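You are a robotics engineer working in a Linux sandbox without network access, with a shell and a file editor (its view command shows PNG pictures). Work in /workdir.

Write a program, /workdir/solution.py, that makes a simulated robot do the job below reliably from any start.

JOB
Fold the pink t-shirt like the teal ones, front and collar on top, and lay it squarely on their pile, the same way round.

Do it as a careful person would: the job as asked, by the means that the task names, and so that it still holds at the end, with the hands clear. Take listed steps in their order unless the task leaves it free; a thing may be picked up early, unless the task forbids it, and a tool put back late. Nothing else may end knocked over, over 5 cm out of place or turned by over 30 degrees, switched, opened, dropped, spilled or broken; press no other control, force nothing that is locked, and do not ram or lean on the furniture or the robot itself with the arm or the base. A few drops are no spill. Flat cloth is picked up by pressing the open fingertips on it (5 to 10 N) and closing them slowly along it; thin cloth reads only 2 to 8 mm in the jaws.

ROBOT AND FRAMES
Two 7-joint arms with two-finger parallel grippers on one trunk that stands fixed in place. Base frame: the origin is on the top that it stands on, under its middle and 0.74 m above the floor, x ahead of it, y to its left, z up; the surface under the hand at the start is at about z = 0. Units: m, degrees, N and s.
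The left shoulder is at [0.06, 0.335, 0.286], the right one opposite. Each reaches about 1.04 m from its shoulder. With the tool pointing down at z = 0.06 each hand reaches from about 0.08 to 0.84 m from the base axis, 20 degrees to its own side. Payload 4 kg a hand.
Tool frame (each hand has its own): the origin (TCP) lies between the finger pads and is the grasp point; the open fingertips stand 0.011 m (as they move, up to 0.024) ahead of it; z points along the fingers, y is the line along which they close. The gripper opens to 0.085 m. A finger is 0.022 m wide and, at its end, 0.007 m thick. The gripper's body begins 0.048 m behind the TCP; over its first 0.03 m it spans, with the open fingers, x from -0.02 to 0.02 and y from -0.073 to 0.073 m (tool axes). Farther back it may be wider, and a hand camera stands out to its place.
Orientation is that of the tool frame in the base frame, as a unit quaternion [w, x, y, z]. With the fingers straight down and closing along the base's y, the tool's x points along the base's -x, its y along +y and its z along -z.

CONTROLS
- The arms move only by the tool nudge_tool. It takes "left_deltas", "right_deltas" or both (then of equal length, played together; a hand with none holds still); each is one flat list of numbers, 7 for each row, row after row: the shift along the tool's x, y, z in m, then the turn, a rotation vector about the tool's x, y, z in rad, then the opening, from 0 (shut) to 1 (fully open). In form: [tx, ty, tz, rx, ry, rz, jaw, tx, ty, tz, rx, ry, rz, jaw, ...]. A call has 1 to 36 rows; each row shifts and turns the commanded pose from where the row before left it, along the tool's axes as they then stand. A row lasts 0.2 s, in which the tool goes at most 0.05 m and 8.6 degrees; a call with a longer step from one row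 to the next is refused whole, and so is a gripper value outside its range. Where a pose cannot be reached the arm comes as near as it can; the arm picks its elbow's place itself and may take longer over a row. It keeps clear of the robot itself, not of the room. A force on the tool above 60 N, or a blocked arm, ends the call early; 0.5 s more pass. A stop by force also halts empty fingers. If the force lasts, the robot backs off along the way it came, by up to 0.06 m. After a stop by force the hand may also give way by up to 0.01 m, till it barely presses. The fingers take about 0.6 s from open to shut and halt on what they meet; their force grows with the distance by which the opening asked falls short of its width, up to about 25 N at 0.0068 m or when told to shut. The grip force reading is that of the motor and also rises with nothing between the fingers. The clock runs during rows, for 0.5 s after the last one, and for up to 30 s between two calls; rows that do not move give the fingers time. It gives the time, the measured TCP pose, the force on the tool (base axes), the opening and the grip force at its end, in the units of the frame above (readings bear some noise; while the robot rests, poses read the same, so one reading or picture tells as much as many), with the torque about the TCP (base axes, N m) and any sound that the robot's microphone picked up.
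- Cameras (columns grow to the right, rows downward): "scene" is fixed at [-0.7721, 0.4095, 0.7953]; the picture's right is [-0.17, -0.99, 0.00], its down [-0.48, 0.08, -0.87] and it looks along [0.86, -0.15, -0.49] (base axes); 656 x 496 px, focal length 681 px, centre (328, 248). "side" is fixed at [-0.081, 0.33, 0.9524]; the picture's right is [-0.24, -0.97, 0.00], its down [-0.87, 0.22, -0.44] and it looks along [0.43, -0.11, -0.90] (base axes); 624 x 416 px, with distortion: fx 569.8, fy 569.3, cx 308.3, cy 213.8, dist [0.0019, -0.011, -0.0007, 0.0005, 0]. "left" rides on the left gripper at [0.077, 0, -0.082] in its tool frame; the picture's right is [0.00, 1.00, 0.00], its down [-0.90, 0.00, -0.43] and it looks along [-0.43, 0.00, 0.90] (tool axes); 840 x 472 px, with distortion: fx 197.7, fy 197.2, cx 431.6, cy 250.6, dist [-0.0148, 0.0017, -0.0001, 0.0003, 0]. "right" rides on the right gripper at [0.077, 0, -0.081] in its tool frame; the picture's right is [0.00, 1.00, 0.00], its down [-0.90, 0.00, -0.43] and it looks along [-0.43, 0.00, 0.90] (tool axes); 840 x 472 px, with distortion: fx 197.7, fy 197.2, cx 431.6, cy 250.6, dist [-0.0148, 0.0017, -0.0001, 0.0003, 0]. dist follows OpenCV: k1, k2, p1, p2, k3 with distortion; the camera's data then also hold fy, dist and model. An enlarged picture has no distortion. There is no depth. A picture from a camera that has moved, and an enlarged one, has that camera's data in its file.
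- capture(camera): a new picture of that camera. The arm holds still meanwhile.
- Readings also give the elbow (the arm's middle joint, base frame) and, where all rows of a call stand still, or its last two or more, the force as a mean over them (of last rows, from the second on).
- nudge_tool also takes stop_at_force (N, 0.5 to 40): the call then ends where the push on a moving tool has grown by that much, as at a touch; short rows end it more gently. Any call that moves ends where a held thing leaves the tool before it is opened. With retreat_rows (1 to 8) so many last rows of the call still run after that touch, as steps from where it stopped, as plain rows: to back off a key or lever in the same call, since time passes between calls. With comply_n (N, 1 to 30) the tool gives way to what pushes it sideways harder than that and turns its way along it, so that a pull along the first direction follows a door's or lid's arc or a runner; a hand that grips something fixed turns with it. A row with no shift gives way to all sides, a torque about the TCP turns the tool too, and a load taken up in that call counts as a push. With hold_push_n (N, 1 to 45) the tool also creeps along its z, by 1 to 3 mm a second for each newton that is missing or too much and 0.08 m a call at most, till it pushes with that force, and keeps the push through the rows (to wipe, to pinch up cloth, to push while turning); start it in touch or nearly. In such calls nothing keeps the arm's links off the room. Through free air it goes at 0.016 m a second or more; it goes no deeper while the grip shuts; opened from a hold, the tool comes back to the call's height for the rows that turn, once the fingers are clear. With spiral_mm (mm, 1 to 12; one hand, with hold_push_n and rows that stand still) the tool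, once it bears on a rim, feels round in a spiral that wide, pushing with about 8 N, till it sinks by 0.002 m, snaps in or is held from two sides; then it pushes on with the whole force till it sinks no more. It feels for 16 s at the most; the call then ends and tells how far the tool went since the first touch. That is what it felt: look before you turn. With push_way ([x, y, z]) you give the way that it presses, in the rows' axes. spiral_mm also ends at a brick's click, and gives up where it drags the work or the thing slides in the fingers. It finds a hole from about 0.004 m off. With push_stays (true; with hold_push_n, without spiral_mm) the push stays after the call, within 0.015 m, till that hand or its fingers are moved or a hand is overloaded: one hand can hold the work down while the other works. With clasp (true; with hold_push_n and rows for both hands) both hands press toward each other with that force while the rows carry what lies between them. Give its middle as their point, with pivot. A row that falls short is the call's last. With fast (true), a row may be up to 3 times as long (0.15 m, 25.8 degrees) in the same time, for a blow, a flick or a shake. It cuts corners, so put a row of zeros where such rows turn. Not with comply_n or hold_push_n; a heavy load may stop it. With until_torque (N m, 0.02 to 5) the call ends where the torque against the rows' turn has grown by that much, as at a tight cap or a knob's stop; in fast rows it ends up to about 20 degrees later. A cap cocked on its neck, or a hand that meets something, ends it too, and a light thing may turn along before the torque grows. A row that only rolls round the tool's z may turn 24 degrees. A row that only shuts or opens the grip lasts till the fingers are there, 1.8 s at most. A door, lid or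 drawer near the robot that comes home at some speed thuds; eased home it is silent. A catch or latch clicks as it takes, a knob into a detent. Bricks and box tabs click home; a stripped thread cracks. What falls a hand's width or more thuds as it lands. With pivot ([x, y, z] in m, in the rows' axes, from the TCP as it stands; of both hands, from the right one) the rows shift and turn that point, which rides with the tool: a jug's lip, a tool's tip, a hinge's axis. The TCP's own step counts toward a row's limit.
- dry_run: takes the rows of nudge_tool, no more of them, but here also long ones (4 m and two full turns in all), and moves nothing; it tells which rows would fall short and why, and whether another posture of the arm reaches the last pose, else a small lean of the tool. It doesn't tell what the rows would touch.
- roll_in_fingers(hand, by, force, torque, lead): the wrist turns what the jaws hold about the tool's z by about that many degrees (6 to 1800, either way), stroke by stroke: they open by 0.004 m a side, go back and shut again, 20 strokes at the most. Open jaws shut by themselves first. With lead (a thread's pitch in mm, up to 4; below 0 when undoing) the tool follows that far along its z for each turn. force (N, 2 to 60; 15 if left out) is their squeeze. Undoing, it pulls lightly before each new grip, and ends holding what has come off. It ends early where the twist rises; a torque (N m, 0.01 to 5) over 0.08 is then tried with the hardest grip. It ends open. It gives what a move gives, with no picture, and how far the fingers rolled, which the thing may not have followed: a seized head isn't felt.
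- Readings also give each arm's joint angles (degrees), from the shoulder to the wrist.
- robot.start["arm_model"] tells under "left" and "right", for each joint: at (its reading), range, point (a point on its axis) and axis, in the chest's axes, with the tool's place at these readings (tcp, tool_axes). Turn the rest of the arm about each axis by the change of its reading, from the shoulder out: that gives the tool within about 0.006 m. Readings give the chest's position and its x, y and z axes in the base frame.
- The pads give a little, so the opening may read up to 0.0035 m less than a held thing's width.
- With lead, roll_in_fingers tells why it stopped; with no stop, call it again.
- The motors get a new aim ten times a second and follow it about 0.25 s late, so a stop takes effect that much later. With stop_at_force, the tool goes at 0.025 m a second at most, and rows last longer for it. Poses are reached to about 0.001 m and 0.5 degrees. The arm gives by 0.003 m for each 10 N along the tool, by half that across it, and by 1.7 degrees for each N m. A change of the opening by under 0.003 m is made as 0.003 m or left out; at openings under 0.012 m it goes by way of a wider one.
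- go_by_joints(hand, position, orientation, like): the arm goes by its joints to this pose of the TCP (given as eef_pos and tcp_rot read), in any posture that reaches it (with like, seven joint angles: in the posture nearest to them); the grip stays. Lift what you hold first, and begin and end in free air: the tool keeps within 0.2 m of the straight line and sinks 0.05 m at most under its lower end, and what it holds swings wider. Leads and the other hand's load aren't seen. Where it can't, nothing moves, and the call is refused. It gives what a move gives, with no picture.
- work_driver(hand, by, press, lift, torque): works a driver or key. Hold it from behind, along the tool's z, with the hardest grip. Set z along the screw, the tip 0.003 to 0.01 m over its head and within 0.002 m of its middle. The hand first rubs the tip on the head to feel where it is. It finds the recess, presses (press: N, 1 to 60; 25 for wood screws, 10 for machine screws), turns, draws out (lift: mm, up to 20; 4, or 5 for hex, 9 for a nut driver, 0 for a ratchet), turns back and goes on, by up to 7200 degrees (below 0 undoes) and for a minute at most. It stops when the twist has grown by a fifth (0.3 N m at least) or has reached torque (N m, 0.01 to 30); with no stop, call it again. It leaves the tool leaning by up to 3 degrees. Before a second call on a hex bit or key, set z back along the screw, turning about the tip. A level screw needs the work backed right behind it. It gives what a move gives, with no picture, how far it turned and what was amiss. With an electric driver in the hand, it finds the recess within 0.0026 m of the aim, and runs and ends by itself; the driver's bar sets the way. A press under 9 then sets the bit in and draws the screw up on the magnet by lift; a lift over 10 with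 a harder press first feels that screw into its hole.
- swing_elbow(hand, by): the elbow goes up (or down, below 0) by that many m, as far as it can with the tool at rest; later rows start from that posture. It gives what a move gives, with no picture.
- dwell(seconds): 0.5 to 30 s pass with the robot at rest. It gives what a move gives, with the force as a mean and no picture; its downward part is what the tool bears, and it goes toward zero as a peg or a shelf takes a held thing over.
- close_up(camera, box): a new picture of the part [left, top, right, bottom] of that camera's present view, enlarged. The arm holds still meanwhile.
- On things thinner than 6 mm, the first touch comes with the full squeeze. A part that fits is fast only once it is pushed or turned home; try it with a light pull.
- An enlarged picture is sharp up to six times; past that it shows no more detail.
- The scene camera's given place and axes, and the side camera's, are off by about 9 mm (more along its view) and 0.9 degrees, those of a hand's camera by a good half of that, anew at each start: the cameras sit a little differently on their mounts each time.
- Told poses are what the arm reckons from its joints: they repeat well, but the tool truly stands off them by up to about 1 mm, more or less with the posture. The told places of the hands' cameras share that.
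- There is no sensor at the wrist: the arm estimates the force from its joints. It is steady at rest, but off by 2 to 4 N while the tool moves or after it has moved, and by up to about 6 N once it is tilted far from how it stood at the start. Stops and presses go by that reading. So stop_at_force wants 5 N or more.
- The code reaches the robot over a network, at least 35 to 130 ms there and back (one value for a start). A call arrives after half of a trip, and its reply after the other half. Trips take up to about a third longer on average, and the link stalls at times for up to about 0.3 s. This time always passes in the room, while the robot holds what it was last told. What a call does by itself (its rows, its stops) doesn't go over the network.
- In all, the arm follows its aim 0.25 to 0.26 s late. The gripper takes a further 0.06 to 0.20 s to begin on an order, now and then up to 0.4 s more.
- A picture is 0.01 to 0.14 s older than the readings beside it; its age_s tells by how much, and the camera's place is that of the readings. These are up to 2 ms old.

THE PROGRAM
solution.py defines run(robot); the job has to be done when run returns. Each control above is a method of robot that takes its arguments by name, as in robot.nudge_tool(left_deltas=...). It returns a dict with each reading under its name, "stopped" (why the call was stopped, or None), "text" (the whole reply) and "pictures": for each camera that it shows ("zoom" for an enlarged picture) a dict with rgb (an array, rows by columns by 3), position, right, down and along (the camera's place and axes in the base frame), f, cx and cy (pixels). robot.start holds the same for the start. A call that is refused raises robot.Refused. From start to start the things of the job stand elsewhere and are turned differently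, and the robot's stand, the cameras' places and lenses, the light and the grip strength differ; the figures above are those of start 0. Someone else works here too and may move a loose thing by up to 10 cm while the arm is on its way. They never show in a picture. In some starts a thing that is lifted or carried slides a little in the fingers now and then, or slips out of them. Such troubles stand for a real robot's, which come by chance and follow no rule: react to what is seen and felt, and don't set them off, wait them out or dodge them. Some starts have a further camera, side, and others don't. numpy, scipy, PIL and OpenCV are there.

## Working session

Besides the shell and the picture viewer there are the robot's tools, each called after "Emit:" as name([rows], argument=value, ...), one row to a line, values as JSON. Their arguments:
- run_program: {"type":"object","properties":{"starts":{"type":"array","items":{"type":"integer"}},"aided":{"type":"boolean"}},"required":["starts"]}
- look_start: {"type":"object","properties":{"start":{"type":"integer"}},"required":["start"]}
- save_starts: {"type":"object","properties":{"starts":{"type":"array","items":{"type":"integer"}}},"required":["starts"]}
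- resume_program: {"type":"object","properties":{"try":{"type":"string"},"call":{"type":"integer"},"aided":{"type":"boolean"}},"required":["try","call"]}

Start 0 reads:
t: 0.0
left_eef_pos: [0.4212, 0.5313, 0.3667]
left_tcp_rot: [0.0, 0.0, 1.0, 0.0]
left_contact_force: [0.0, 0.0, 0.0]
left_wrist_torque: [0.0, 0.0, 0.0]
left_opening: 0.0853
left_gripper_force: 0.1
left_joint angles: [-3.9, 14.6, 34.4, 80.6, -8.2, 87.3, -142.2]
left_elbow: [0.1692, 0.3441, 0.6919]
right_eef_pos: [0.3769, 0.016, 0.3255]
right_tcp_rot: [0.0, 0.0, 1.0, 0.0]
right_contact_force: [0.0, 0.0, 0.0]
right_wrist_torque: [0.0, 0.0, 0.0]
right_opening: 0.0853
right_gripper_force: 0.0
right_joint angles: [50.4, 21.9, 4.7, 75.7, -1.8, 82.5, 134.2]
right_elbow: [0.164, -0.2121, 0.6759]
chest position: [0.0001, 0.0001, 0.2859]
chest axes: [[1.0, 0.0, 0.0], [0.0, 1.0, 0.0], [0.0, 0.0, 1.0]]
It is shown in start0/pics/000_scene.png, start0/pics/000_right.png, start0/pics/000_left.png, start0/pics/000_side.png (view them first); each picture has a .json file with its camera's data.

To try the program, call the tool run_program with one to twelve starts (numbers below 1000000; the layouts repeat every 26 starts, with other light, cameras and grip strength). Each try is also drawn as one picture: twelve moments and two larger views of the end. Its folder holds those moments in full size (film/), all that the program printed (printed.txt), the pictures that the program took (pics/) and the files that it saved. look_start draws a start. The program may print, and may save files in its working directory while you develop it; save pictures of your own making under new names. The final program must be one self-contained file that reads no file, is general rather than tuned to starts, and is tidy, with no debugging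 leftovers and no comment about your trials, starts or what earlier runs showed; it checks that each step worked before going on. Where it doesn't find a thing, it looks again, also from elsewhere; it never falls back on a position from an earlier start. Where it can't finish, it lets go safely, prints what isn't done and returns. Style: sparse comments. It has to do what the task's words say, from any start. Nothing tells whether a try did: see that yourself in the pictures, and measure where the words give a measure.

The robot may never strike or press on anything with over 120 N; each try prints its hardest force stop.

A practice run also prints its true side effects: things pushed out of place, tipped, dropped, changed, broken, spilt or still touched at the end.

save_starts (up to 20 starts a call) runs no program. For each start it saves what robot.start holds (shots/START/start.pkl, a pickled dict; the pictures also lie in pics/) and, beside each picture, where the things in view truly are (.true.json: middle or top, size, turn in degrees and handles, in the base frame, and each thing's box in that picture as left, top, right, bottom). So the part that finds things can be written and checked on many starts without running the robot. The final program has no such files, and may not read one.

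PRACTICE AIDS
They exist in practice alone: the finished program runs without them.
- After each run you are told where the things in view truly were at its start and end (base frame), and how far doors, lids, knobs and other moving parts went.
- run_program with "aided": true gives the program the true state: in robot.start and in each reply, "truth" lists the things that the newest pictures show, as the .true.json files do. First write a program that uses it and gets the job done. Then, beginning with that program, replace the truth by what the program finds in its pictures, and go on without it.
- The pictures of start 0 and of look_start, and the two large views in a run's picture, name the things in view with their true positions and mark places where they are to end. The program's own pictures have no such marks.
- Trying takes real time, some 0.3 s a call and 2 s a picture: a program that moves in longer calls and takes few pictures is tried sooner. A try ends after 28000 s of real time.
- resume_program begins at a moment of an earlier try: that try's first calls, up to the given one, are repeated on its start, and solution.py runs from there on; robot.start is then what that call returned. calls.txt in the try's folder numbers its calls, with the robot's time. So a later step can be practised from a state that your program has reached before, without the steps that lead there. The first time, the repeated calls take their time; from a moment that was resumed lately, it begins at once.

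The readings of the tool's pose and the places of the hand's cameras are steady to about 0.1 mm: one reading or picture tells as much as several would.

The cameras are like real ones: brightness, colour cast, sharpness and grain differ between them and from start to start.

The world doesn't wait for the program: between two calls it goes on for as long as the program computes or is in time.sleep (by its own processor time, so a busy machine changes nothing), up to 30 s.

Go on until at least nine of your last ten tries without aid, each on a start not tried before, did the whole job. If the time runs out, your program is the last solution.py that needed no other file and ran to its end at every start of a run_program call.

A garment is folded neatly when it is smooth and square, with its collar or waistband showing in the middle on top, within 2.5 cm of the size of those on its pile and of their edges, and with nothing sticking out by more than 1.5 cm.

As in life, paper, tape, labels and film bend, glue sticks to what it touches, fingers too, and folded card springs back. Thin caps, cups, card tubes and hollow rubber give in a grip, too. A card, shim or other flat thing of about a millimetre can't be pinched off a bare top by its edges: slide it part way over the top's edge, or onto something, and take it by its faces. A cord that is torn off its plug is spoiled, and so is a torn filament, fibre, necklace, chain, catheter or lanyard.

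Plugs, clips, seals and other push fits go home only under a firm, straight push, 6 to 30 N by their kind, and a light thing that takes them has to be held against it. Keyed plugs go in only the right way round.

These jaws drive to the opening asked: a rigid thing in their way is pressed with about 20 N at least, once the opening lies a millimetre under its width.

```bash
cd /workdir; ls -laR . | head -50; cat start0/pics/*.json; nproc; free -g; python3 -c "import sys; print(sys.version)"; pip list 2>/dev/null
```

```text
.:
total 16
drwxr-xr-x  4 agent agent 4096 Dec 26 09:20 .
drwxr-xr-x 22 root  root  4096 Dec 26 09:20 ..
drwxr-xr-x  2 agent agent 4096 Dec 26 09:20 pics
drwxr-xr-x  3 agent agent 4096 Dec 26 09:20 start0

./pics:
total 8
drwxr-xr-x 2 agent agent 4096 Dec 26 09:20 .
drwxr-xr-x 4 agent agent 4096 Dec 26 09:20 ..

./start0:
total 12
drwxr-xr-x 3 agent agent 4096 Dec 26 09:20 .
drwxr-xr-x 4 agent agent 4096 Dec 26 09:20 ..
drwxr-xr-x 2 agent agent 4096 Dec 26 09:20 pics

./start0/pics:
total 1600
drwxr-xr-x 2 agent agent   4096 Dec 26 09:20 .
drwxr-xr-x 3 agent agent   4096 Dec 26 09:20 ..
-rw-r--r-- 1 agent agent    276 Jan  1  1970 000_left.json
-rw-r--r-- 1 agent agent 470555 Jan  1  1970 000_left.png
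-rw-r--r-- 1 agent agent    273 Jan  1  1970 000_right.json
-rw-r--r-- 1 agent agent 453470 Jan  1  1970 000_right.png
-rw-r--r-- 1 agent agent    199 Jan  1  1970 000_scene.json
-rw-r--r-- 1 agent agent 398611 Jan  1  1970 000_scene.png
-rw-r--r-- 1 agent agent    275 Jan  1  1970 000_side.json
-rw-r--r-- 1 agent agent 284198 Jan  1  1970 000_side.png
{"position": [0.3439, 0.5315, 0.4478], "right": [0.0019, 1.0, -0.0003], "down": [0.9024, -0.0017, 0.4307], "along": [0.4307, -0.0011, -0.9024], "f": 197.7, "cx": 431.6, "cy": 250.6, "fy": 197.2, "dist": [-0.0148, 0.0017, -0.0001, 0.0003, 0], "model": "radial", "age_s": 0.045}{"position": [0.2995, 0.016, 0.4065], "right": [0.0011, 1.0, -0.0004], "down": [0.9024, -0.0009, 0.431], "along": [0.431, -0.0008, -0.9024], "f": 197.7, "cx": 431.6, "cy": 250.6, "fy": 197.2, "dist": [-0.0148, 0.0017, -0.0001, 0.0003, 0], "model": "radial", "age_s": 0.031}{"position": [-0.7721, 0.4095, 0.7953], "right": [-0.1683, -0.9857, 0.0], "down": [-0.4808, 0.0821, -0.873], "along": [0.8605, -0.1469, -0.4877], "f": 681.4, "cx": 328.0, "cy": 248.0, "age_s": 0.042}{"position": [-0.081, 0.33, 0.9524], "right": [-0.2427, -0.9701, 0.0], "down": [-0.8704, 0.2178, -0.4415], "along": [0.4283, -0.1072, -0.8972], "f": 569.8, "cx": 308.3, "cy": 213.8, "fy": 569.3, "dist": [0.0019, -0.011, -0.0007, 0.0005, 0], "model": "radial", "age_s": 0.028}2
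               total        used        free      shared  buff/cache   available
Mem:               3           0           3           0           0           3
Swap:              0           0           0
3.13.15 (main, Aug  5 2026, 12:25:43) [GCC 15.3.0]
```

View /workdir/start0/pics/000_scene.png

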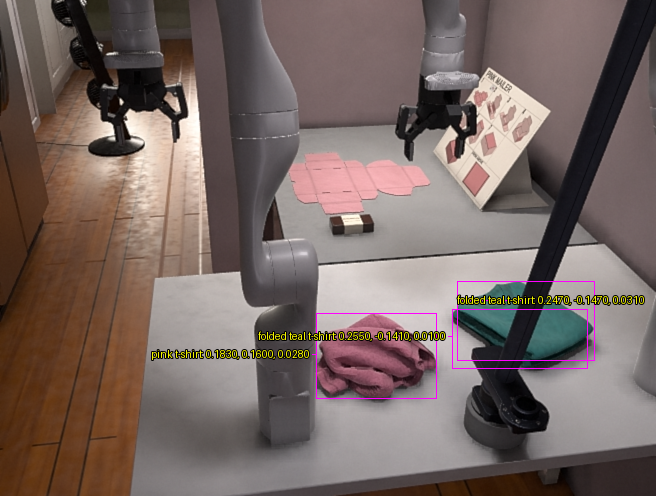

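View /workdir/start0/pics/000_side.png

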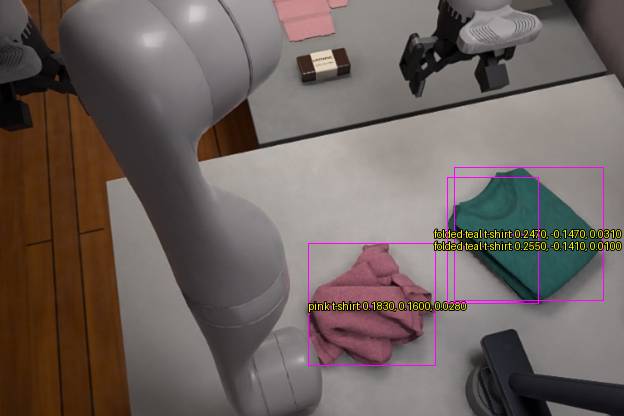

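View /workdir/start0/pics/000_left.png

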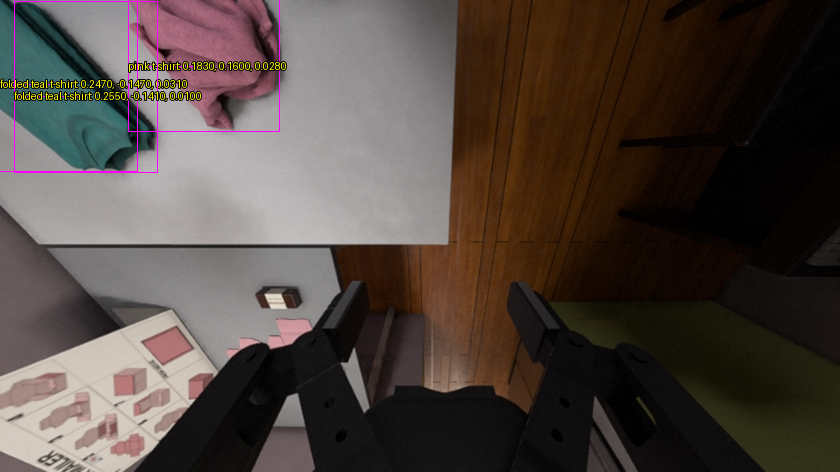

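View /workdir/start0/pics/000_right.png

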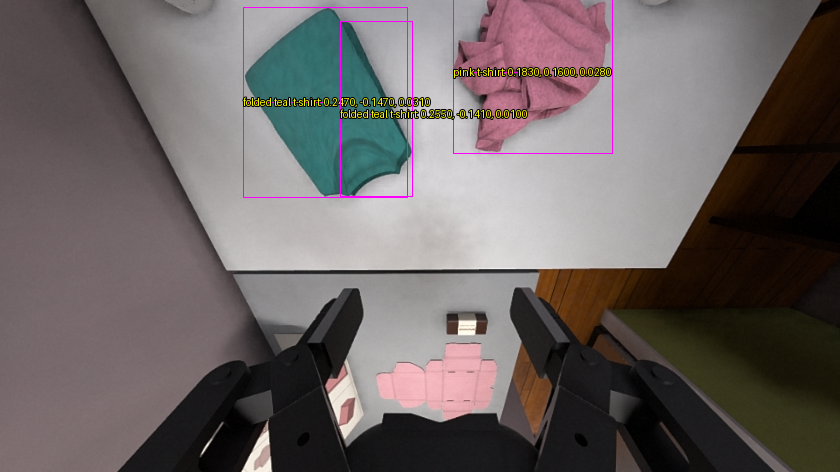

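Emit:
save_starts(starts=[0,1,2,3,4,5,6,7,8,9,10,11,12])

```text
shots/0: start.pkl, pics/000_scene.true.json, pics/000_right.true.json, pics/000_left.true.json, pics/000_side.true.json
shots/1: start.pkl, pics/000_scene.true.json, pics/000_right.true.json, pics/000_left.true.json, pics/000_side.true.json
shots/2: start.pkl, pics/000_scene.true.json, pics/000_right.true.json, pics/000_left.true.json, pics/000_side.true.json
shots/3: start.pkl, pics/000_scene.true.json, pics/000_right.true.json, pics/000_left.true.json, pics/000_side.true.json
shots/4: start.pkl, pics/000_scene.true.json, pics/000_right.true.json, pics/000_left.true.json, pics/000_side.true.json
shots/5: start.pkl, pics/000_scene.true.json, pics/000_right.true.json, pics/000_left.true.json, pics/000_side.true.json
shots/6: start.pkl, pics/000_scene.true.json, pics/000_right.true.json, pics/000_left.true.json, pics/000_side.true.json
shots/7: start.pkl, pics/000_scene.true.json, pics/000_right.true.json, pics/000_left.true.json, pics/000_side.true.json
shots/8: start.pkl, pics/000_scene.true.json, pics/000_right.true.json, pics/000_left.true.json, pics/000_side.true.json
shots/9: start.pkl, pics/000_scene.true.json, pics/000_right.true.json, pics/000_left.true.json, pics/000_side.true.json
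shots/10: start.pkl, pics/000_scene.true.json, pics/000_right.true.json, pics/000_left.true.json, pics/000_side.true.json
shots/11: start.pkl, pics/000_scene.true.json, pics/000_right.true.json, pics/000_left.true.json, pics/000_side.true.json
shots/12: start.pkl, pics/000_scene.true.json, pics/000_right.true.json, pics/000_left.true.json, pics/000_side.true.json
```

Emit:
save_starts(starts=[13,14,15,16,17,18,19,20,21,22,23,24,25,26,27,52])

```text
shots/13: start.pkl, pics/000_scene.true.json, pics/000_right.true.json, pics/000_left.true.json, pics/000_side.true.json
shots/14: start.pkl, pics/000_scene.true.json, pics/000_right.true.json, pics/000_left.true.json, pics/000_side.true.json
shots/15: start.pkl, pics/000_scene.true.json, pics/000_right.true.json, pics/000_left.true.json, pics/000_side.true.json
shots/16: start.pkl, pics/000_scene.true.json, pics/000_right.true.json, pics/000_left.true.json, pics/000_side.true.json
shots/17: start.pkl, pics/000_scene.true.json, pics/000_right.true.json, pics/000_left.true.json, pics/000_side.true.json
shots/18: start.pkl, pics/000_scene.true.json, pics/000_right.true.json, pics/000_left.true.json, pics/000_side.true.json
shots/19: start.pkl, pics/000_scene.true.json, pics/000_right.true.json, pics/000_left.true.json, pics/000_side.true.json
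shots/20: start.pkl, pics/000_scene.true.json, pics/000_right.true.json, pics/000_left.true.json, pics/000_side.true.json
shots/21: start.pkl, pics/000_scene.true.json, pics/000_right.true.json, pics/000_left.true.json, pics/000_side.true.json
shots/22: start.pkl, pics/000_scene.true.json, pics/000_right.true.json, pics/000_left.true.json, pics/000_side.true.json
shots/23: start.pkl, pics/000_scene.true.json, pics/000_right.true.json, pics/000_left.true.json, pics/000_side.true.json
shots/24: start.pkl, pics/000_scene.true.json, pics/000_right.true.json, pics/000_left.true.json, pics/000_side.true.json
shots/25: start.pkl, pics/000_scene.true.json, pics/000_right.true.json, pics/000_left.true.json, pics/000_side.true.json
shots/26: start.pkl, pics/000_scene.true.json, pics/000_right.true.json, pics/000_left.true.json, pics/000_side.true.json
shots/27: start.pkl, pics/000_scene.true.json, pics/000_right.true.json, pics/000_left.true.json, pics/000_side.true.json
shots/52: start.pkl, pics/000_scene.true.json, pics/000_right.true.json, pics/000_left.true.json, pics/000_side.true.json
```

```bash
cd /workdir; ls shots/0 shots/0/pics; cat shots/0/pics/000_right.true.json; python3 -c "
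import pickle,pprint
d=pickle.load(open('shots/0/start.pkl','rb'))
for k,v in d.items():
    if k!='pictures': print(k, v)
print({k:list(v.keys()) for k,v in d['pictures'].items()})
"; python3 -c "
import numpy, scipy, cv2, PIL; print(numpy.__version__, scipy.__version__, cv2.__version__, PIL.__version__)
import pkgutil; print([m.name for m in pkgutil.iter_modules() if 'site-packages' in str(m.module_finder)])"; which gcc g++ cc clang; lscpu | head -30
```

```text
shots/0:
pics
start.pkl

shots/0/pics:
000_left.json
000_left.png
000_left.true.json
000_right.json
000_right.png
000_right.true.json
000_scene.json
000_scene.png
000_scene.true.json
000_side.json
000_side.png
000_side.true.json
{"time_s": 0.0, "things": [{"name": "pink t-shirt", "centre": [0.183, 0.16, 0.028], "corners": [[0.108, 0.254, 0.013], [0.147, 0.054, 0.011], [0.288, 0.09, 0.008], [0.207, 0.257, 0.038]], "top_z": 0.073, "own_corners": [[0.125, 0.19, 0.002], [0.136, 0.099, 0.002], [0.161, 0.066, 0.001], [0.156, 0.249, 0.001]], "lies_open": 0.21, "neck": [0.277, 0.121, 0.002], "box": [453, -3, 612, 153]}, {"name": "folded teal t-shirt", "centre": [0.247, -0.147, 0.031], "size": [0.189, 0.229, 0.021], "yaw": -65.0, "tilt": 0, "foot_top_z": [0.021, 0.042], "box": [243, 7, 407, 197]}, {"name": "folded teal t-shirt", "centre": [0.255, -0.141, 0.01], "size": [0.189, 0.229, 0.021], "yaw": -67.0, "tilt": 0, "foot_top_z": [-0.002, 0.022], "box": [340, 21, 412, 196]}]}stopped None
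text t: 0.0
left_eef_pos: [0.4212, 0.5313, 0.3667]
left_tcp_rot: [0.0, 0.0, 1.0, 0.0]
left_contact_force: [0.0, 0.0, 0.0]
left_wrist_torque: [0.0, 0.0, 0.0]
left_opening: 0.0853
left_gripper_force: 0.1
left_joint angles: [-3.9, 14.6, 34.4, 80.6, -8.2, 87.3, -142.2]
left_elbow: [0.1692, 0.3441, 0.6919]
right_eef_pos: [0.3769, 0.016, 0.3255]
right_tcp_rot: [0.0, 0.0, 1.0, 0.0]
right_contact_force: [0.0, 0.0, 0.0]
right_wrist_torque: [0.0, 0.0, 0.0]
right_opening: 0.0853
right_gripper_force: 0.0
right_joint angles: [50.4, 21.9, 4.7, 75.7, -1.8, 82.5, 134.2]
right_elbow: [0.164, -0.2121, 0.6759]
chest position: [0.0001, 0.0001, 0.2859]
chest axes: [[1.0, 0.0, 0.0], [0.0, 1.0, 0.0], [0.0, 0.0, 1.0]]
t 0.0
left_eef_pos [0.4212, 0.5313, 0.3667]
left_tcp_rot [0.0, 0.0, 1.0, 0.0]
left_contact_force [0.0, 0.0, 0.0]
left_wrist_torque [0.0, 0.0, 0.0]
left_opening 0.0853
left_gripper_force 0.1
left_joint angles [-3.9, 14.6, 34.4, 80.6, -8.2, 87.3, -142.2]
left_elbow [0.1692, 0.3441, 0.6919]
right_eef_pos [0.3769, 0.016, 0.3255]
right_tcp_rot [0.0, 0.0, 1.0, 0.0]
right_contact_force [0.0, 0.0, 0.0]
right_wrist_torque [0.0, 0.0, 0.0]
right_opening 0.0853
right_gripper_force 0.0
right_joint angles [50.4, 21.9, 4.7, 75.7, -1.8, 82.5, 134.2]
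right_elbow [0.164, -0.2121, 0.6759]
chest position [0.0001, 0.0001, 0.2859]
chest axes [[1.0, 0.0, 0.0], [0.0, 1.0, 0.0], [0.0, 0.0, 1.0]]
arm_model {'left': {'at': [-3.89, 14.62, 34.39, 80.61, -8.2, 87.26, -142.16], 'range': [[-175.0, 175.0], [-126.0, 126.0], [-175.0, 175.0], [2.0, 145.0], [-175.0, 175.0], [-117.0, 117.0], [-175.0, 175.0]], 'point': [[0.06, 0.33, -0.1283], [0.0596, 0.3354, 0.0], [0.1122, 0.3453, 0.2036], [0.169, 0.3439, 0.4063], [0.3373, 0.4665, 0.3955], [0.421, 0.5312, 0.3904], [0.4211, 0.5311, 0.223]], 'axis': [[0.0, 0.0, -1.0], [-0.0678, 0.9977, 0.0], [0.2518, 0.0171, 0.9676], [-0.6013, 0.7862, 0.1425], [0.7892, 0.6122, -0.0475], [-0.6129, 0.7901, 0.0001], [0.0001, 0.0002, -1.0]], 'slides': [False, False, False, False, False, False, False], 'tcp': [0.4212, 0.5312, 0.0809], 'tool_axes': [[-1.0, 0.0006, -0.0001], [0.0006, 1.0, 0.0002], [0.0001, 0.0002, -1.0]]}, 'right': {'at': [50.43, 21.88, 4.71, 75.68, -1.77, 82.49, 134.19], 'range': [[-175.0, 175.0], [-126.0, 126.0], [-175.0, 175.0], [2.0, 145.0], [-175.0, 175.0], [-117.0, 117.0], [-175.0, 175.0]], 'point': [[0.06, -0.33, -0.1283], [0.0641, -0.3334, 0.0], [0.119, -0.277, 0.1953], [0.1644, -0.2122, 0.3903], [0.3038, -0.0595, 0.3629], [0.3768, 0.0159, 0.3491], [0.3768, 0.0161, 0.1817]], 'axis': [[0.0, 0.0, 1.0], [-0.7709, 0.637, 0.0], [-0.2374, -0.2873, -0.928], [-0.7197, 0.6936, -0.0306], [-0.6909, -0.7111, 0.1304], [-0.7172, 0.6968, 0.0], [-0.0003, -0.0002, 1.0]], 'slides': [False, False, False, False, False, False, False], 'tcp': [0.3768, 0.0161, 0.0396], 'tool_axes': [[-1.0, -0.0003, -0.0003], [-0.0003, 1.0, 0.0002], [0.0003, 0.0002, -1.0]]}}
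{'scene': ['position', 'right', 'down', 'along', 'f', 'cx', 'cy', 'age_s', 'rgb'], 'right': ['position', 'right', 'down', 'along', 'f', 'cx', 'cy', 'fy', 'dist', 'model', 'age_s', 'rgb'], 'left': ['position', 'right', 'down', 'along', 'f', 'cx', 'cy', 'fy', 'dist', 'model', 'age_s', 'rgb'], 'side': ['position', 'right', 'down', 'along', 'f', 'cx', 'cy', 'fy', 'dist', 'model', 'age_s', 'rgb']}
2.3.5 1.16.1 4.12.0 12.3.0
['OpenGL', 'PIL', 'absl', 'etils', 'fsspec', 'glfw', 'importlib_resources', 'mujoco', 'numpy', 'scipy', 'typing_extensions', 'zipp']which: no gcc in (/usr/local/sbin:/usr/local/bin:/usr/sbin:/usr/bin:/sbin:/bin)
which: no g++ in (/usr/local/sbin:/usr/local/bin:/usr/sbin:/usr/bin:/sbin:/bin)
which: no cc in (/usr/local/sbin:/usr/local/bin:/usr/sbin:/usr/bin:/sbin:/bin)
which: no clang in (/usr/local/sbin:/usr/local/bin:/usr/sbin:/usr/bin:/sbin:/bin)
bash: lscpu: command not found
```

```bash
cd /workdir; mkdir -p tmp; cat > tmp/mont.py <<'E'
import pickle,json,glob,numpy as np,cv2
from PIL import Image
S=list(range(28))+[52]
for s in S:
    d=pickle.load(open(f'shots/{s}/start.pkl','rb'))
    th={}
    for f in glob.glob(f'shots/{s}/pics/*.true.json'):
        for t in json.load(open(f))['things']:
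            th[(t['name'],tuple(t['centre']))]=t
    print(s,list(d['pictures']),d['left_eef_pos'],d['right_eef_pos'],d['left_tcp_rot'],d['right_tcp_rot'],d['chest position'],d['pictures']['right']['rgb'].shape,d['pictures']['right']['f'], d['arm_model']['left']['point'][0])
    for t in th.values():
        print('    ',{k:v for k,v in t.items() if k not in('box','corners','own_corners')})
for cam in ['scene','right','side']:
  for p in range(2):
    ims=[]
    for s in S[p*15:p*15+15]:
        d=pickle.load(open(f'shots/{s}/start.pkl','rb'))
        im=d['pictures'][cam]['rgb'] if cam in d['pictures'] else np.zeros((10,10,3),np.uint8)
        im=cv2.resize(im,(480,340),interpolation=cv2.INTER_AREA).copy()
        cv2.putText(im,str(s),(5,25),0,0.9,(255,255,0),2)
        ims.append(im)
    while len(ims)<16: ims.append(ims[0]*0)
    Image.fromarray(np.vstack([np.hstack(ims[i*4:i*4+4]) for i in range(4)])).save(f'tmp/m_{cam}{p}.jpg',quality=90)
E
python3 tmp/mont.py
```

```text
0 ['scene', 'right', 'left', 'side'] [0.4212, 0.5313, 0.3667] [0.3769, 0.016, 0.3255] [0.0, 0.0, 1.0, 0.0] [0.0, 0.0, 1.0, 0.0] [0.0001, 0.0001, 0.2859] (472, 840, 3) 197.7 [0.06, 0.33, -0.1283]
     {'name': 'pink t-shirt', 'centre': [0.183, 0.16, 0.028], 'top_z': 0.073, 'lies_open': 0.21, 'neck': [0.277, 0.121, 0.002]}
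     {'name': 'folded teal t-shirt', 'centre': [0.247, -0.147, 0.031], 'size': [0.189, 0.229, 0.021], 'yaw': -65.0, 'tilt': 0, 'foot_top_z': [0.021, 0.042]}
     {'name': 'folded teal t-shirt', 'centre': [0.255, -0.141, 0.01], 'size': [0.189, 0.229, 0.021], 'yaw': -67.0, 'tilt': 0, 'foot_top_z': [-0.002, 0.022]}
1 ['scene', 'right', 'left', 'side'] [0.4523, 0.0816, 0.3428] [0.4295, -0.3327, 0.2891] [0.0, 0.0, 1.0, 0.0] [0.001, 0.001, 1.0, 0.0] [0.0001, 0.0001, 0.2857] (472, 840, 3) 197.7 [0.06, 0.33, -0.1283]
     {'name': 'pink t-shirt', 'centre': [0.205, -0.03, 0.028], 'top_z': 0.073, 'lies_open': 0.2, 'neck': [0.103, -0.034, 0.002]}
     {'name': 'folded teal t-shirt', 'centre': [0.295, 0.294, 0.031], 'size': [0.189, 0.229, 0.021], 'yaw': 89.0, 'tilt': 0, 'foot_top_z': [0.021, 0.042]}
     {'name': 'folded teal t-shirt', 'centre': [0.285, 0.292, 0.01], 'size': [0.189, 0.229, 0.021], 'yaw': 87.0, 'tilt': 0, 'foot_top_z': [-0.002, 0.022]}
2 ['scene', 'right', 'left', 'side'] [0.4439, 0.1197, 0.3376] [0.3776, -0.2618, 0.3466] [0.0, 0.0, 1.0, 0.0] [0.0, -0.001, 1.0, 0.0] [0.0001, -0.0001, 0.2856] (472, 840, 3) 197.7 [0.06, 0.33, -0.1283]
     {'name': 'pink t-shirt', 'centre': [0.282, -0.033, 0.028], 'top_z': 0.073, 'lies_open': 0.2, 'neck': [0.181, -0.015, 0.002]}
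     {'name': 'folded teal t-shirt', 'centre': [0.284, 0.344, 0.031], 'size': [0.189, 0.229, 0.021], 'yaw': 84.0, 'tilt': 0, 'foot_top_z': [0.021, 0.042]}
     {'name': 'folded teal t-shirt', 'centre': [0.274, 0.347, 0.01], 'size': [0.189, 0.229, 0.021], 'yaw': 82.0, 'tilt': 0, 'foot_top_z': [-0.002, 0.022]}
3 ['scene', 'right', 'left', 'side'] [0.4557, -0.0639, 0.3673] [0.4501, -0.4937, 0.3649] [0.0, -0.001, 1.0, 0.0] [0.0, -0.001, 1.0, -0.001] [-0.0001, -0.0003, 0.2859] (472, 840, 3) 197.7 [0.06, 0.33, -0.1283]
     {'name': 'pink t-shirt', 'centre': [0.222, -0.273, 0.028], 'top_z': 0.073, 'lies_open': 0.2, 'neck': [0.135, -0.22, 0.002]}
     {'name': 'folded teal t-shirt', 'centre': [0.282, 0.097, 0.031], 'size': [0.189, 0.229, 0.021], 'yaw': 87.0, 'tilt': 0, 'foot_top_z': [0.021, 0.042]}
     {'name': 'folded teal t-shirt', 'centre': [0.272, 0.096, 0.01], 'size': [0.189, 0.229, 0.021], 'yaw': 85.0, 'tilt': 0, 'foot_top_z': [-0.002, 0.022]}
4 ['scene', 'right', 'left', 'side'] [0.365, 0.0901, 0.3626] [0.5051, -0.3481, 0.2991] [0.0, 0.0, 1.0, 0.0] [0.0, -0.001, 1.0, 0.0] [0.0001, 0.0, 0.2856] (472, 840, 3) 197.7 [0.06, 0.33, -0.1283]
     {'name': 'pink t-shirt', 'centre': [0.297, -0.022, 0.028], 'top_z': 0.073, 'lies_open': 0.2, 'neck': [0.197, -0.002, 0.002]}
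     {'name': 'folded teal t-shirt', 'centre': [0.331, 0.36, 0.031], 'size': [0.189, 0.229, 0.021], 'yaw': 65.0, 'tilt': 0, 'foot_top_z': [0.021, 0.042]}
     {'name': 'folded teal t-shirt', 'centre': [0.322, 0.355, 0.01], 'size': [0.189, 0.229, 0.021], 'yaw': 62.0, 'tilt': 0, 'foot_top_z': [-0.002, 0.022]}
5 ['scene', 'right', 'left', 'side'] [0.4475, 0.1051, 0.269] [0.4737, -0.2671, 0.3095] [0.0, 0.0, 1.0, 0.0] [0.002, 0.0, 1.0, 0.0] [0.0001, 0.0001, 0.2857] (472, 840, 3) 197.7 [0.06, 0.33, -0.1283]
     {'name': 'pink t-shirt', 'centre': [0.259, -0.121, 0.028], 'top_z': 0.073, 'lies_open': 0.2, 'neck': [0.157, -0.116, 0.002]}
     {'name': 'folded teal t-shirt', 'centre': [0.277, 0.331, 0.031], 'size': [0.189, 0.229, 0.021], 'yaw': 88.0, 'tilt': 0, 'foot_top_z': [0.021, 0.042]}
     {'name': 'folded teal t-shirt', 'centre': [0.267, 0.329, 0.01], 'size': [0.189, 0.229, 0.021], 'yaw': 86.0, 'tilt': 0, 'foot_top_z': [-0.002, 0.022]}
6 ['scene', 'right', 'left', 'side'] [0.46, -0.0016, 0.3673] [0.4429, -0.6081, 0.2627] [0.0, 0.0, 1.0, 0.0] [0.0, 0.0, 1.0, 0.0] [-0.0, -0.0, 0.2857] (472, 840, 3) 197.7 [0.06, 0.33, -0.1283]
     {'name': 'pink t-shirt', 'centre': [0.249, -0.205, 0.028], 'top_z': 0.073, 'lies_open': 0.2, 'neck': [0.155, -0.165, 0.002]}
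     {'name': 'folded teal t-shirt', 'centre': [0.237, 0.098, 0.031], 'size': [0.189, 0.229, 0.021], 'yaw': 76.0, 'tilt': 0, 'foot_top_z': [0.021, 0.042]}
     {'name': 'folded teal t-shirt', 'centre': [0.228, 0.098, 0.01], 'size': [0.189, 0.229, 0.021], 'yaw': 74.0, 'tilt': 0, 'foot_top_z': [-0.002, 0.022]}
7 ['scene', 'right', 'left', 'side'] [0.3606, 0.1058, 0.3525] [0.5124, -0.3709, 0.2869] [0.0, 0.001, 1.0, 0.0] [0.0, 0.0, 1.0, 0.0] [-0.0003, 0.0001, 0.2859] (472, 840, 3) 197.7 [0.06, 0.33, -0.1283]
     {'name': 'pink t-shirt', 'centre': [0.21, -0.01, 0.028], 'top_z': 0.073, 'lies_open': 0.2, 'neck': [0.113, 0.02, 0.002]}
     {'name': 'folded teal t-shirt', 'centre': [0.283, 0.405, 0.031], 'size': [0.189, 0.229, 0.021], 'yaw': 96.0, 'tilt': 0, 'foot_top_z': [0.021, 0.042]}
8 ['scene', 'right', 'left', 'side'] [0.5353, -0.0932, 0.275] [0.4845, -0.5033, 0.3185] [0.0, 0.0, 1.0, 0.0] [0.001, 0.0, 1.0, 0.0] [-0.0, -0.0001, 0.2858] (472, 840, 3) 197.7 [0.06, 0.33, -0.1283]
     {'name': 'pink t-shirt', 'centre': [0.205, -0.194, 0.028], 'top_z': 0.073, 'lies_open': 0.2, 'neck': [0.103, -0.206, 0.002]}
     {'name': 'folded teal t-shirt', 'centre': [0.269, 0.112, 0.031], 'size': [0.189, 0.229, 0.021], 'yaw': 78.0, 'tilt': 0, 'foot_top_z': [0.021, 0.042]}
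     {'name': 'folded teal t-shirt', 'centre': [0.259, 0.113, 0.01], 'size': [0.189, 0.229, 0.021], 'yaw': 75.0, 'tilt': 0, 'foot_top_z': [-0.002, 0.022]}
9 ['scene', 'right', 'left', 'side'] [0.4588, -0.0336, 0.3674] [0.4467, -0.6219, 0.2668] [0.0, 0.0, 1.0, 0.0] [0.0, 0.0, 1.0, 0.0] [0.0001, 0.0, 0.2857] (472, 840, 3) 197.7 [0.06, 0.33, -0.1283]
     {'name': 'pink t-shirt', 'centre': [0.317, -0.293, 0.028], 'top_z': 0.073, 'lies_open': 0.21, 'neck': [0.218, -0.269, 0.002]}
     {'name': 'folded teal t-shirt', 'centre': [0.238, 0.083, 0.031], 'size': [0.189, 0.229, 0.021], 'yaw': 66.0, 'tilt': 0, 'foot_top_z': [0.021, 0.042]}
     {'name': 'folded teal t-shirt', 'centre': [0.229, 0.078, 0.01], 'size': [0.189, 0.229, 0.021], 'yaw': 64.0, 'tilt': 0, 'foot_top_z': [-0.002, 0.022]}
10 ['scene', 'right', 'left', 'side'] [0.4593, -0.0221, 0.3676] [0.4005, -0.6031, 0.3278] [0.0, 0.0, 1.0, 0.0] [-0.001, 0.0, 1.0, 0.0] [0.0, -0.0001, 0.2857] (472, 840, 3) 197.7 [0.06, 0.33, -0.1283]
     {'name': 'pink t-shirt', 'centre': [0.281, -0.281, 0.028], 'top_z': 0.073, 'lies_open': 0.21, 'neck': [0.195, -0.224, 0.002]}
     {'name': 'folded teal t-shirt', 'centre': [0.207, 0.135, 0.031], 'size': [0.189, 0.229, 0.021], 'yaw': 93.0, 'tilt': 0, 'foot_top_z': [0.021, 0.042]}
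11 ['scene', 'right', 'left', 'side'] [0.4296, 0.1628, 0.2788] [0.4801, -0.2553, 0.3165] [-0.001, 0.0, 1.0, 0.0] [0.001, 0.0, 1.0, 0.0] [0.0001, -0.0002, 0.2858] (472, 840, 3) 197.7 [0.06, 0.33, -0.1283]
     {'name': 'pink t-shirt', 'centre': [0.177, 0.015, 0.028], 'top_z': 0.073, 'lies_open': 0.2, 'neck': [0.16, 0.116, 0.002]}
     {'name': 'folded teal t-shirt', 'centre': [0.433, 0.31, 0.031], 'size': [0.189, 0.229, 0.021], 'yaw': 20.0, 'tilt': 0, 'foot_top_z': [0.021, 0.042]}
     {'name': 'folded teal t-shirt', 'centre': [0.424, 0.313, 0.01], 'size': [0.189, 0.229, 0.021], 'yaw': 17.0, 'tilt': 0, 'foot_top_z': [-0.002, 0.022]}
12 ['scene', 'right', 'left', 'side'] [0.3797, 0.5267, 0.3501] [0.3748, 0.0264, 0.2917] [0.0, 0.0, 1.0, 0.0] [0.0, -0.001, 1.0, 0.0] [0.0002, -0.0, 0.2859] (472, 840, 3) 197.7 [0.06, 0.33, -0.1283]
     {'name': 'pink t-shirt', 'centre': [0.177, 0.084, 0.028], 'top_z': 0.073, 'lies_open': 0.21, 'neck': [0.277, 0.065, 0.002]}
     {'name': 'wrapped brownie', 'centre': [0.705, 0.0, 0.014], 'size': [0.105, 0.052, 0.028], 'yaw': -90.0, 'tilt': 0, 'foot_top_z': [0.0, 0.028]}
     {'name': 'folded teal t-shirt', 'centre': [0.263, -0.307, 0.031], 'size': [0.189, 0.229, 0.021], 'yaw': -92.0, 'tilt': 0, 'foot_top_z': [0.021, 0.042]}
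     {'name': 'folded teal t-shirt', 'centre': [0.273, -0.306, 0.01], 'size': [0.189, 0.229, 0.021], 'yaw': -95.0, 'tilt': 0, 'foot_top_z': [-0.002, 0.022]}
13 ['scene', 'right', 'left', 'side'] [0.4438, 0.1207, 0.3219] [0.466, -0.2795, 0.336] [0.001, 0.001, 1.0, 0.0] [0.0, 0.0, 1.0, 0.001] [0.0001, 0.0, 0.2859] (472, 840, 3) 197.7 [0.06, 0.33, -0.1283]
     {'name': 'pink t-shirt', 'centre': [0.274, -0.031, 0.028], 'top_z': 0.073, 'lies_open': 0.2, 'neck': [0.172, -0.025, 0.002]}
     {'name': 'folded teal t-shirt', 'centre': [0.3, 0.326, 0.031], 'size': [0.189, 0.229, 0.021], 'yaw': 76.0, 'tilt': 0, 'foot_top_z': [0.021, 0.042]}
     {'name': 'folded teal t-shirt', 'centre': [0.29, 0.326, 0.01], 'size': [0.189, 0.229, 0.021], 'yaw': 73.0, 'tilt': 0, 'foot_top_z': [-0.002, 0.022]}
14 ['scene', 'right', 'left', 'side'] [0.44, 0.1334, 0.292] [0.4693, -0.2744, 0.287] [0.0, 0.001, 1.0, 0.0] [0.0, 0.001, 1.0, 0.0] [0.0, 0.0, 0.2859] (472, 840, 3) 197.7 [0.06, 0.33, -0.1283]
     {'name': 'pink t-shirt', 'centre': [0.226, -0.008, 0.028], 'top_z': 0.073, 'lies_open': 0.2, 'neck': [0.134, 0.037, 0.002]}
     {'name': 'folded teal t-shirt', 'centre': [0.296, 0.271, 0.031], 'size': [0.189, 0.229, 0.021], 'yaw': 104.0, 'tilt': 0, 'foot_top_z': [0.021, 0.042]}
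     {'name': 'folded teal t-shirt', 'centre': [0.286, 0.259, 0.01], 'size': [0.189, 0.229, 0.021], 'yaw': 101.0, 'tilt': 0, 'foot_top_z': [-0.002, 0.022]}
15 ['scene', 'right', 'left', 'side'] [0.4585, -0.0348, 0.3671] [0.3779, -0.5002, 0.3173] [0.0, -0.001, 1.0, 0.0] [0.0, -0.001, 1.0, -0.001] [0.0001, 0.0, 0.2857] (472, 840, 3) 197.7 [0.06, 0.33, -0.1283]
     {'name': 'pink t-shirt', 'centre': [0.294, -0.267, 0.028], 'top_z': 0.073, 'lies_open': 0.2, 'neck': [0.193, -0.285, 0.002]}
     {'name': 'folded teal t-shirt', 'centre': [0.237, 0.06, 0.031], 'size': [0.189, 0.229, 0.021], 'yaw': 66.0, 'tilt': 0, 'foot_top_z': [0.021, 0.042]}
     {'name': 'folded teal t-shirt', 'centre': [0.228, 0.055, 0.01], 'size': [0.189, 0.229, 0.021], 'yaw': 63.0, 'tilt': 0, 'foot_top_z': [-0.002, 0.022]}
16 ['scene', 'right', 'left', 'side'] [0.4586, -0.0384, 0.3674] [0.416, -0.6273, 0.3452] [0.0, 0.0, 1.0, 0.0] [0.0, 0.0, 1.0, 0.0] [0.0001, 0.0001, 0.2858] (472, 840, 3) 197.7 [0.06, 0.33, -0.1283]
     {'name': 'pink t-shirt', 'centre': [0.248, -0.128, 0.028], 'top_z': 0.073, 'lies_open': 0.2, 'neck': [0.147, -0.117, 0.002]}
     {'name': 'folded teal t-shirt', 'centre': [0.295, 0.147, 0.031], 'size': [0.189, 0.229, 0.021], 'yaw': 90.0, 'tilt': 0, 'foot_top_z': [0.021, 0.042]}
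     {'name': 'folded teal t-shirt', 'centre': [0.285, 0.144, 0.01], 'size': [0.189, 0.229, 0.021], 'yaw': 88.0, 'tilt': 0, 'foot_top_z': [-0.002, 0.022]}
17 ['scene', 'right', 'left', 'side'] [0.4441, 0.1186, 0.3314] [0.4418, -0.3163, 0.2956] [0.0, 0.001, 1.0, 0.0] [0.0, 0.0, 1.0, 0.0] [0.0002, -0.0001, 0.286] (472, 840, 3) 197.7 [0.06, 0.33, -0.1283]
     {'name': 'pink t-shirt', 'centre': [0.277, -0.004, 0.028], 'top_z': 0.073, 'lies_open': 0.2, 'neck': [0.181, 0.03, 0.002]}
     {'name': 'folded teal t-shirt', 'centre': [0.339, 0.327, 0.031], 'size': [0.189, 0.229, 0.021], 'yaw': 107.0, 'tilt': 0, 'foot_top_z': [0.021, 0.042]}
     {'name': 'folded teal t-shirt', 'centre': [0.33, 0.316, 0.01], 'size': [0.189, 0.229, 0.021], 'yaw': 104.0, 'tilt': 0, 'foot_top_z': [-0.002, 0.022]}
18 ['scene', 'right', 'left', 'side'] [0.4337, 0.6151, 0.2769] [0.4518, 0.0848, 0.321] [0.0, 0.0, 1.0, 0.001] [0.0, 0.0, 1.0, 0.001] [-0.0, 0.0, 0.2858] (472, 840, 3) 197.7 [0.06, 0.33, -0.1283]
     {'name': 'pink t-shirt', 'centre': [0.24, 0.249, 0.028], 'top_z': 0.073, 'lies_open': 0.21, 'neck': [0.341, 0.241, 0.002]}
     {'name': 'wrapped brownie', 'centre': [0.705, 0.1, 0.014], 'size': [0.105, 0.052, 0.028], 'yaw': -90.0, 'tilt': 0, 'foot_top_z': [0.0, 0.028]}
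     {'name': 'folded teal t-shirt', 'centre': [0.255, -0.118, 0.031], 'size': [0.189, 0.229, 0.021], 'yaw': -110.0, 'tilt': 0, 'foot_top_z': [0.021, 0.042]}
     {'name': 'folded teal t-shirt', 'centre': [0.264, -0.115, 0.01], 'size': [0.189, 0.229, 0.021], 'yaw': -113.0, 'tilt': 0, 'foot_top_z': [-0.002, 0.022]}
19 ['scene', 'right', 'left', 'side'] [0.4453, 0.1152, 0.3099] [0.3779, -0.2611, 0.3525] [0.0, 0.0, 1.0, 0.0] [0.0, 0.0, 1.0, 0.0] [0.0001, 0.0, 0.286] (472, 840, 3) 197.7 [0.06, 0.33, -0.1283]
     {'name': 'pink t-shirt', 'centre': [0.23, -0.076, 0.028], 'top_z': 0.073, 'lies_open': 0.21, 'neck': [0.13, -0.097, 0.002]}
     {'name': 'folded teal t-shirt', 'centre': [0.323, 0.303, 0.031], 'size': [0.189, 0.229, 0.021], 'yaw': 79.0, 'tilt': 0, 'foot_top_z': [0.021, 0.042]}
     {'name': 'folded teal t-shirt', 'centre': [0.313, 0.305, 0.01], 'size': [0.189, 0.229, 0.021], 'yaw': 76.0, 'tilt': 0, 'foot_top_z': [-0.002, 0.022]}
20 ['scene', 'right', 'left', 'side'] [0.4449, 0.6071, 0.2848] [0.3753, 0.0248, 0.2674] [0.0, 0.0, 1.0, 0.001] [0.0, 0.0, 1.0, 0.0] [-0.0001, 0.0, 0.2859] (472, 840, 3) 197.7 [0.06, 0.33, -0.1283]
     {'name': 'pink t-shirt', 'centre': [0.238, 0.168, 0.028], 'top_z': 0.073, 'lies_open': 0.21, 'neck': [0.339, 0.157, 0.002]}
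     {'name': 'folded teal t-shirt', 'centre': [0.217, -0.105, 0.031], 'size': [0.189, 0.229, 0.021], 'yaw': -69.0, 'tilt': 0, 'foot_top_z': [0.021, 0.042]}
     {'name': 'folded teal t-shirt', 'centre': [0.225, -0.096, 0.01], 'size': [0.189, 0.229, 0.021], 'yaw': -71.0, 'tilt': 0, 'foot_top_z': [-0.002, 0.022]}
     {'name': 'wrapped brownie', 'centre': [0.705, 0.1, 0.014], 'size': [0.105, 0.052, 0.028], 'yaw': -90.0, 'tilt': 0, 'foot_top_z': [0.0, 0.028]}
21 ['scene', 'right', 'left', 'side'] [0.4568, 0.0537, 0.3677] [0.534, -0.4695, 0.2615] [0.0, 0.0, 1.0, -0.001] [0.0, 0.001, 1.0, 0.0] [-0.0002, 0.0, 0.2857] (472, 840, 3) 197.7 [0.06, 0.33, -0.1283]
     {'name': 'pink t-shirt', 'centre': [0.24, -0.059, 0.028], 'top_z': 0.073, 'lies_open': 0.21, 'neck': [0.14, -0.04, 0.002]}
22 ['scene', 'right', 'left', 'side'] [0.543, -0.011, 0.2876] [0.3791, -0.5208, 0.3221] [0.0, 0.0, 1.0, 0.0] [-0.001, 0.0, 1.0, 0.0] [-0.0001, 0.0, 0.2858] (472, 840, 3) 197.7 [0.06, 0.33, -0.1283]
     {'name': 'pink t-shirt', 'centre': [0.25, -0.195, 0.028], 'top_z': 0.073, 'lies_open': 0.21, 'neck': [0.148, -0.188, 0.002]}
     {'name': 'folded teal t-shirt', 'centre': [0.26, 0.065, 0.031], 'size': [0.189, 0.229, 0.021], 'yaw': 122.0, 'tilt': 0, 'foot_top_z': [0.021, 0.042]}
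     {'name': 'folded teal t-shirt', 'centre': [0.255, 0.06, 0.01], 'size': [0.189, 0.229, 0.021], 'yaw': 120.0, 'tilt': 0, 'foot_top_z': [-0.002, 0.022]}
23 ['scene', 'right', 'left', 'side'] [0.453, 0.0798, 0.2839] [0.4685, -0.2749, 0.3026] [0.0, 0.0, 1.0, -0.001] [0.0, 0.0, 1.0, 0.0] [-0.0, -0.0001, 0.2858] (472, 840, 3) 197.7 [0.06, 0.33, -0.1283]
     {'name': 'pink t-shirt', 'centre': [0.237, -0.001, 0.028], 'top_z': 0.073, 'lies_open': 0.2, 'neck': [0.138, 0.025, 0.002]}
     {'name': 'folded teal t-shirt', 'centre': [0.326, 0.35, 0.031], 'size': [0.189, 0.229, 0.021], 'yaw': 93.0, 'tilt': 0, 'foot_top_z': [0.021, 0.042]}
     {'name': 'folded teal t-shirt', 'centre': [0.315, 0.344, 0.01], 'size': [0.189, 0.229, 0.021], 'yaw': 90.0, 'tilt': 0, 'foot_top_z': [-0.002, 0.022]}
24 ['scene', 'right', 'left', 'side'] [0.3668, 0.082, 0.347] [0.4628, -0.2847, 0.328] [0.0, 0.0, 1.0, 0.0] [0.0, 0.0, 1.0, 0.0] [0.0003, 0.0002, 0.2858] (472, 840, 3) 197.7 [0.06, 0.33, -0.1283]
     {'name': 'pink t-shirt', 'centre': [0.269, -0.014, 0.028], 'top_z': 0.073, 'lies_open': 0.2, 'neck': [0.176, 0.028, 0.002]}
     {'name': 'folded teal t-shirt', 'centre': [0.278, 0.312, 0.031], 'size': [0.189, 0.229, 0.021], 'yaw': 65.0, 'tilt': 0, 'foot_top_z': [0.021, 0.042]}
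     {'name': 'folded teal t-shirt', 'centre': [0.269, 0.307, 0.01], 'size': [0.189, 0.229, 0.021], 'yaw': 62.0, 'tilt': 0, 'foot_top_z': [-0.002, 0.022]}
25 ['scene', 'right', 'left', 'side'] [0.3655, 0.5096, 0.3497] [0.4519, 0.0885, 0.2616] [0.0, -0.001, 1.0, 0.001] [0.001, 0.0, 1.0, 0.0] [-0.0001, 0.0002, 0.2858] (472, 840, 3) 197.7 [0.06, 0.33, -0.1283]
     {'name': 'pink t-shirt', 'centre': [0.187, 0.154, 0.028], 'top_z': 0.073, 'lies_open': 0.2, 'neck': [0.272, 0.097, 0.002]}
     {'name': 'wrapped brownie', 'centre': [0.705, 0.0, 0.014], 'size': [0.105, 0.052, 0.028], 'yaw': -90.0, 'tilt': 0, 'foot_top_z': [0.0, 0.028]}
26 ['scene', 'right', 'left', 'side'] [0.4839, 0.5009, 0.2776] [0.3693, 0.072, 0.3604] [0.001, 0.0, 1.0, 0.0] [-0.001, 0.0, 1.0, 0.001] [-0.0, 0.0001, 0.2858] (472, 840, 3) 197.7 [0.06, 0.33, -0.1283]
     {'name': 'pink t-shirt', 'centre': [0.183, 0.16, 0.028], 'top_z': 0.073, 'lies_open': 0.21, 'neck': [0.277, 0.121, 0.002]}
     {'name': 'folded teal t-shirt', 'centre': [0.248, -0.147, 0.031], 'size': [0.189, 0.229, 0.021], 'yaw': -65.0, 'tilt': 0, 'foot_top_z': [0.021, 0.042]}
     {'name': 'folded teal t-shirt', 'centre': [0.255, -0.141, 0.01], 'size': [0.189, 0.229, 0.021], 'yaw': -67.0, 'tilt': 0, 'foot_top_z': [-0.002, 0.022]}
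27 ['scene', 'right', 'left', 'side'] [0.5419, 0.0428, 0.289] [0.4394, -0.3198, 0.2883] [0.0, 0.0, 1.0, 0.0] [0.0, 0.001, 1.0, 0.0] [0.0001, -0.0, 0.2859] (472, 840, 3) 197.7 [0.06, 0.33, -0.1283]
     {'name': 'pink t-shirt', 'centre': [0.205, -0.03, 0.028], 'top_z': 0.073, 'lies_open': 0.2, 'neck': [0.103, -0.034, 0.002]}
     {'name': 'folded teal t-shirt', 'centre': [0.295, 0.294, 0.031], 'size': [0.189, 0.229, 0.021], 'yaw': 89.0, 'tilt': 0, 'foot_top_z': [0.021, 0.042]}
52 ['scene', 'right', 'left', 'side'] [0.396, 0.4264, 0.3631] [0.3722, 0.0526, 0.2955] [0.0, 0.0, 1.0, 0.001] [0.0, 0.0, 1.0, 0.0] [0.0001, 0.0001, 0.2858] (472, 840, 3) 197.7 [0.06, 0.33, -0.1283]
     {'name': 'pink t-shirt', 'centre': [0.183, 0.16, 0.028], 'top_z': 0.073, 'lies_open': 0.21, 'neck': [0.277, 0.121, 0.002]}
     {'name': 'folded teal t-shirt', 'centre': [0.247, -0.147, 0.031], 'size': [0.189, 0.229, 0.021], 'yaw': -65.0, 'tilt': 0, 'foot_top_z': [0.021, 0.042]}
     {'name': 'folded teal t-shirt', 'centre': [0.255, -0.141, 0.01], 'size': [0.189, 0.229, 0.021], 'yaw': -67.0, 'tilt': 0, 'foot_top_z': [-0.002, 0.022]}
     {'name': 'wrapped brownie', 'centre': [0.705, 0.1, 0.014], 'size': [0.105, 0.052, 0.028], 'yaw': -90.0, 'tilt': 0, 'foot_top_z': [0.0, 0.028]}
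```

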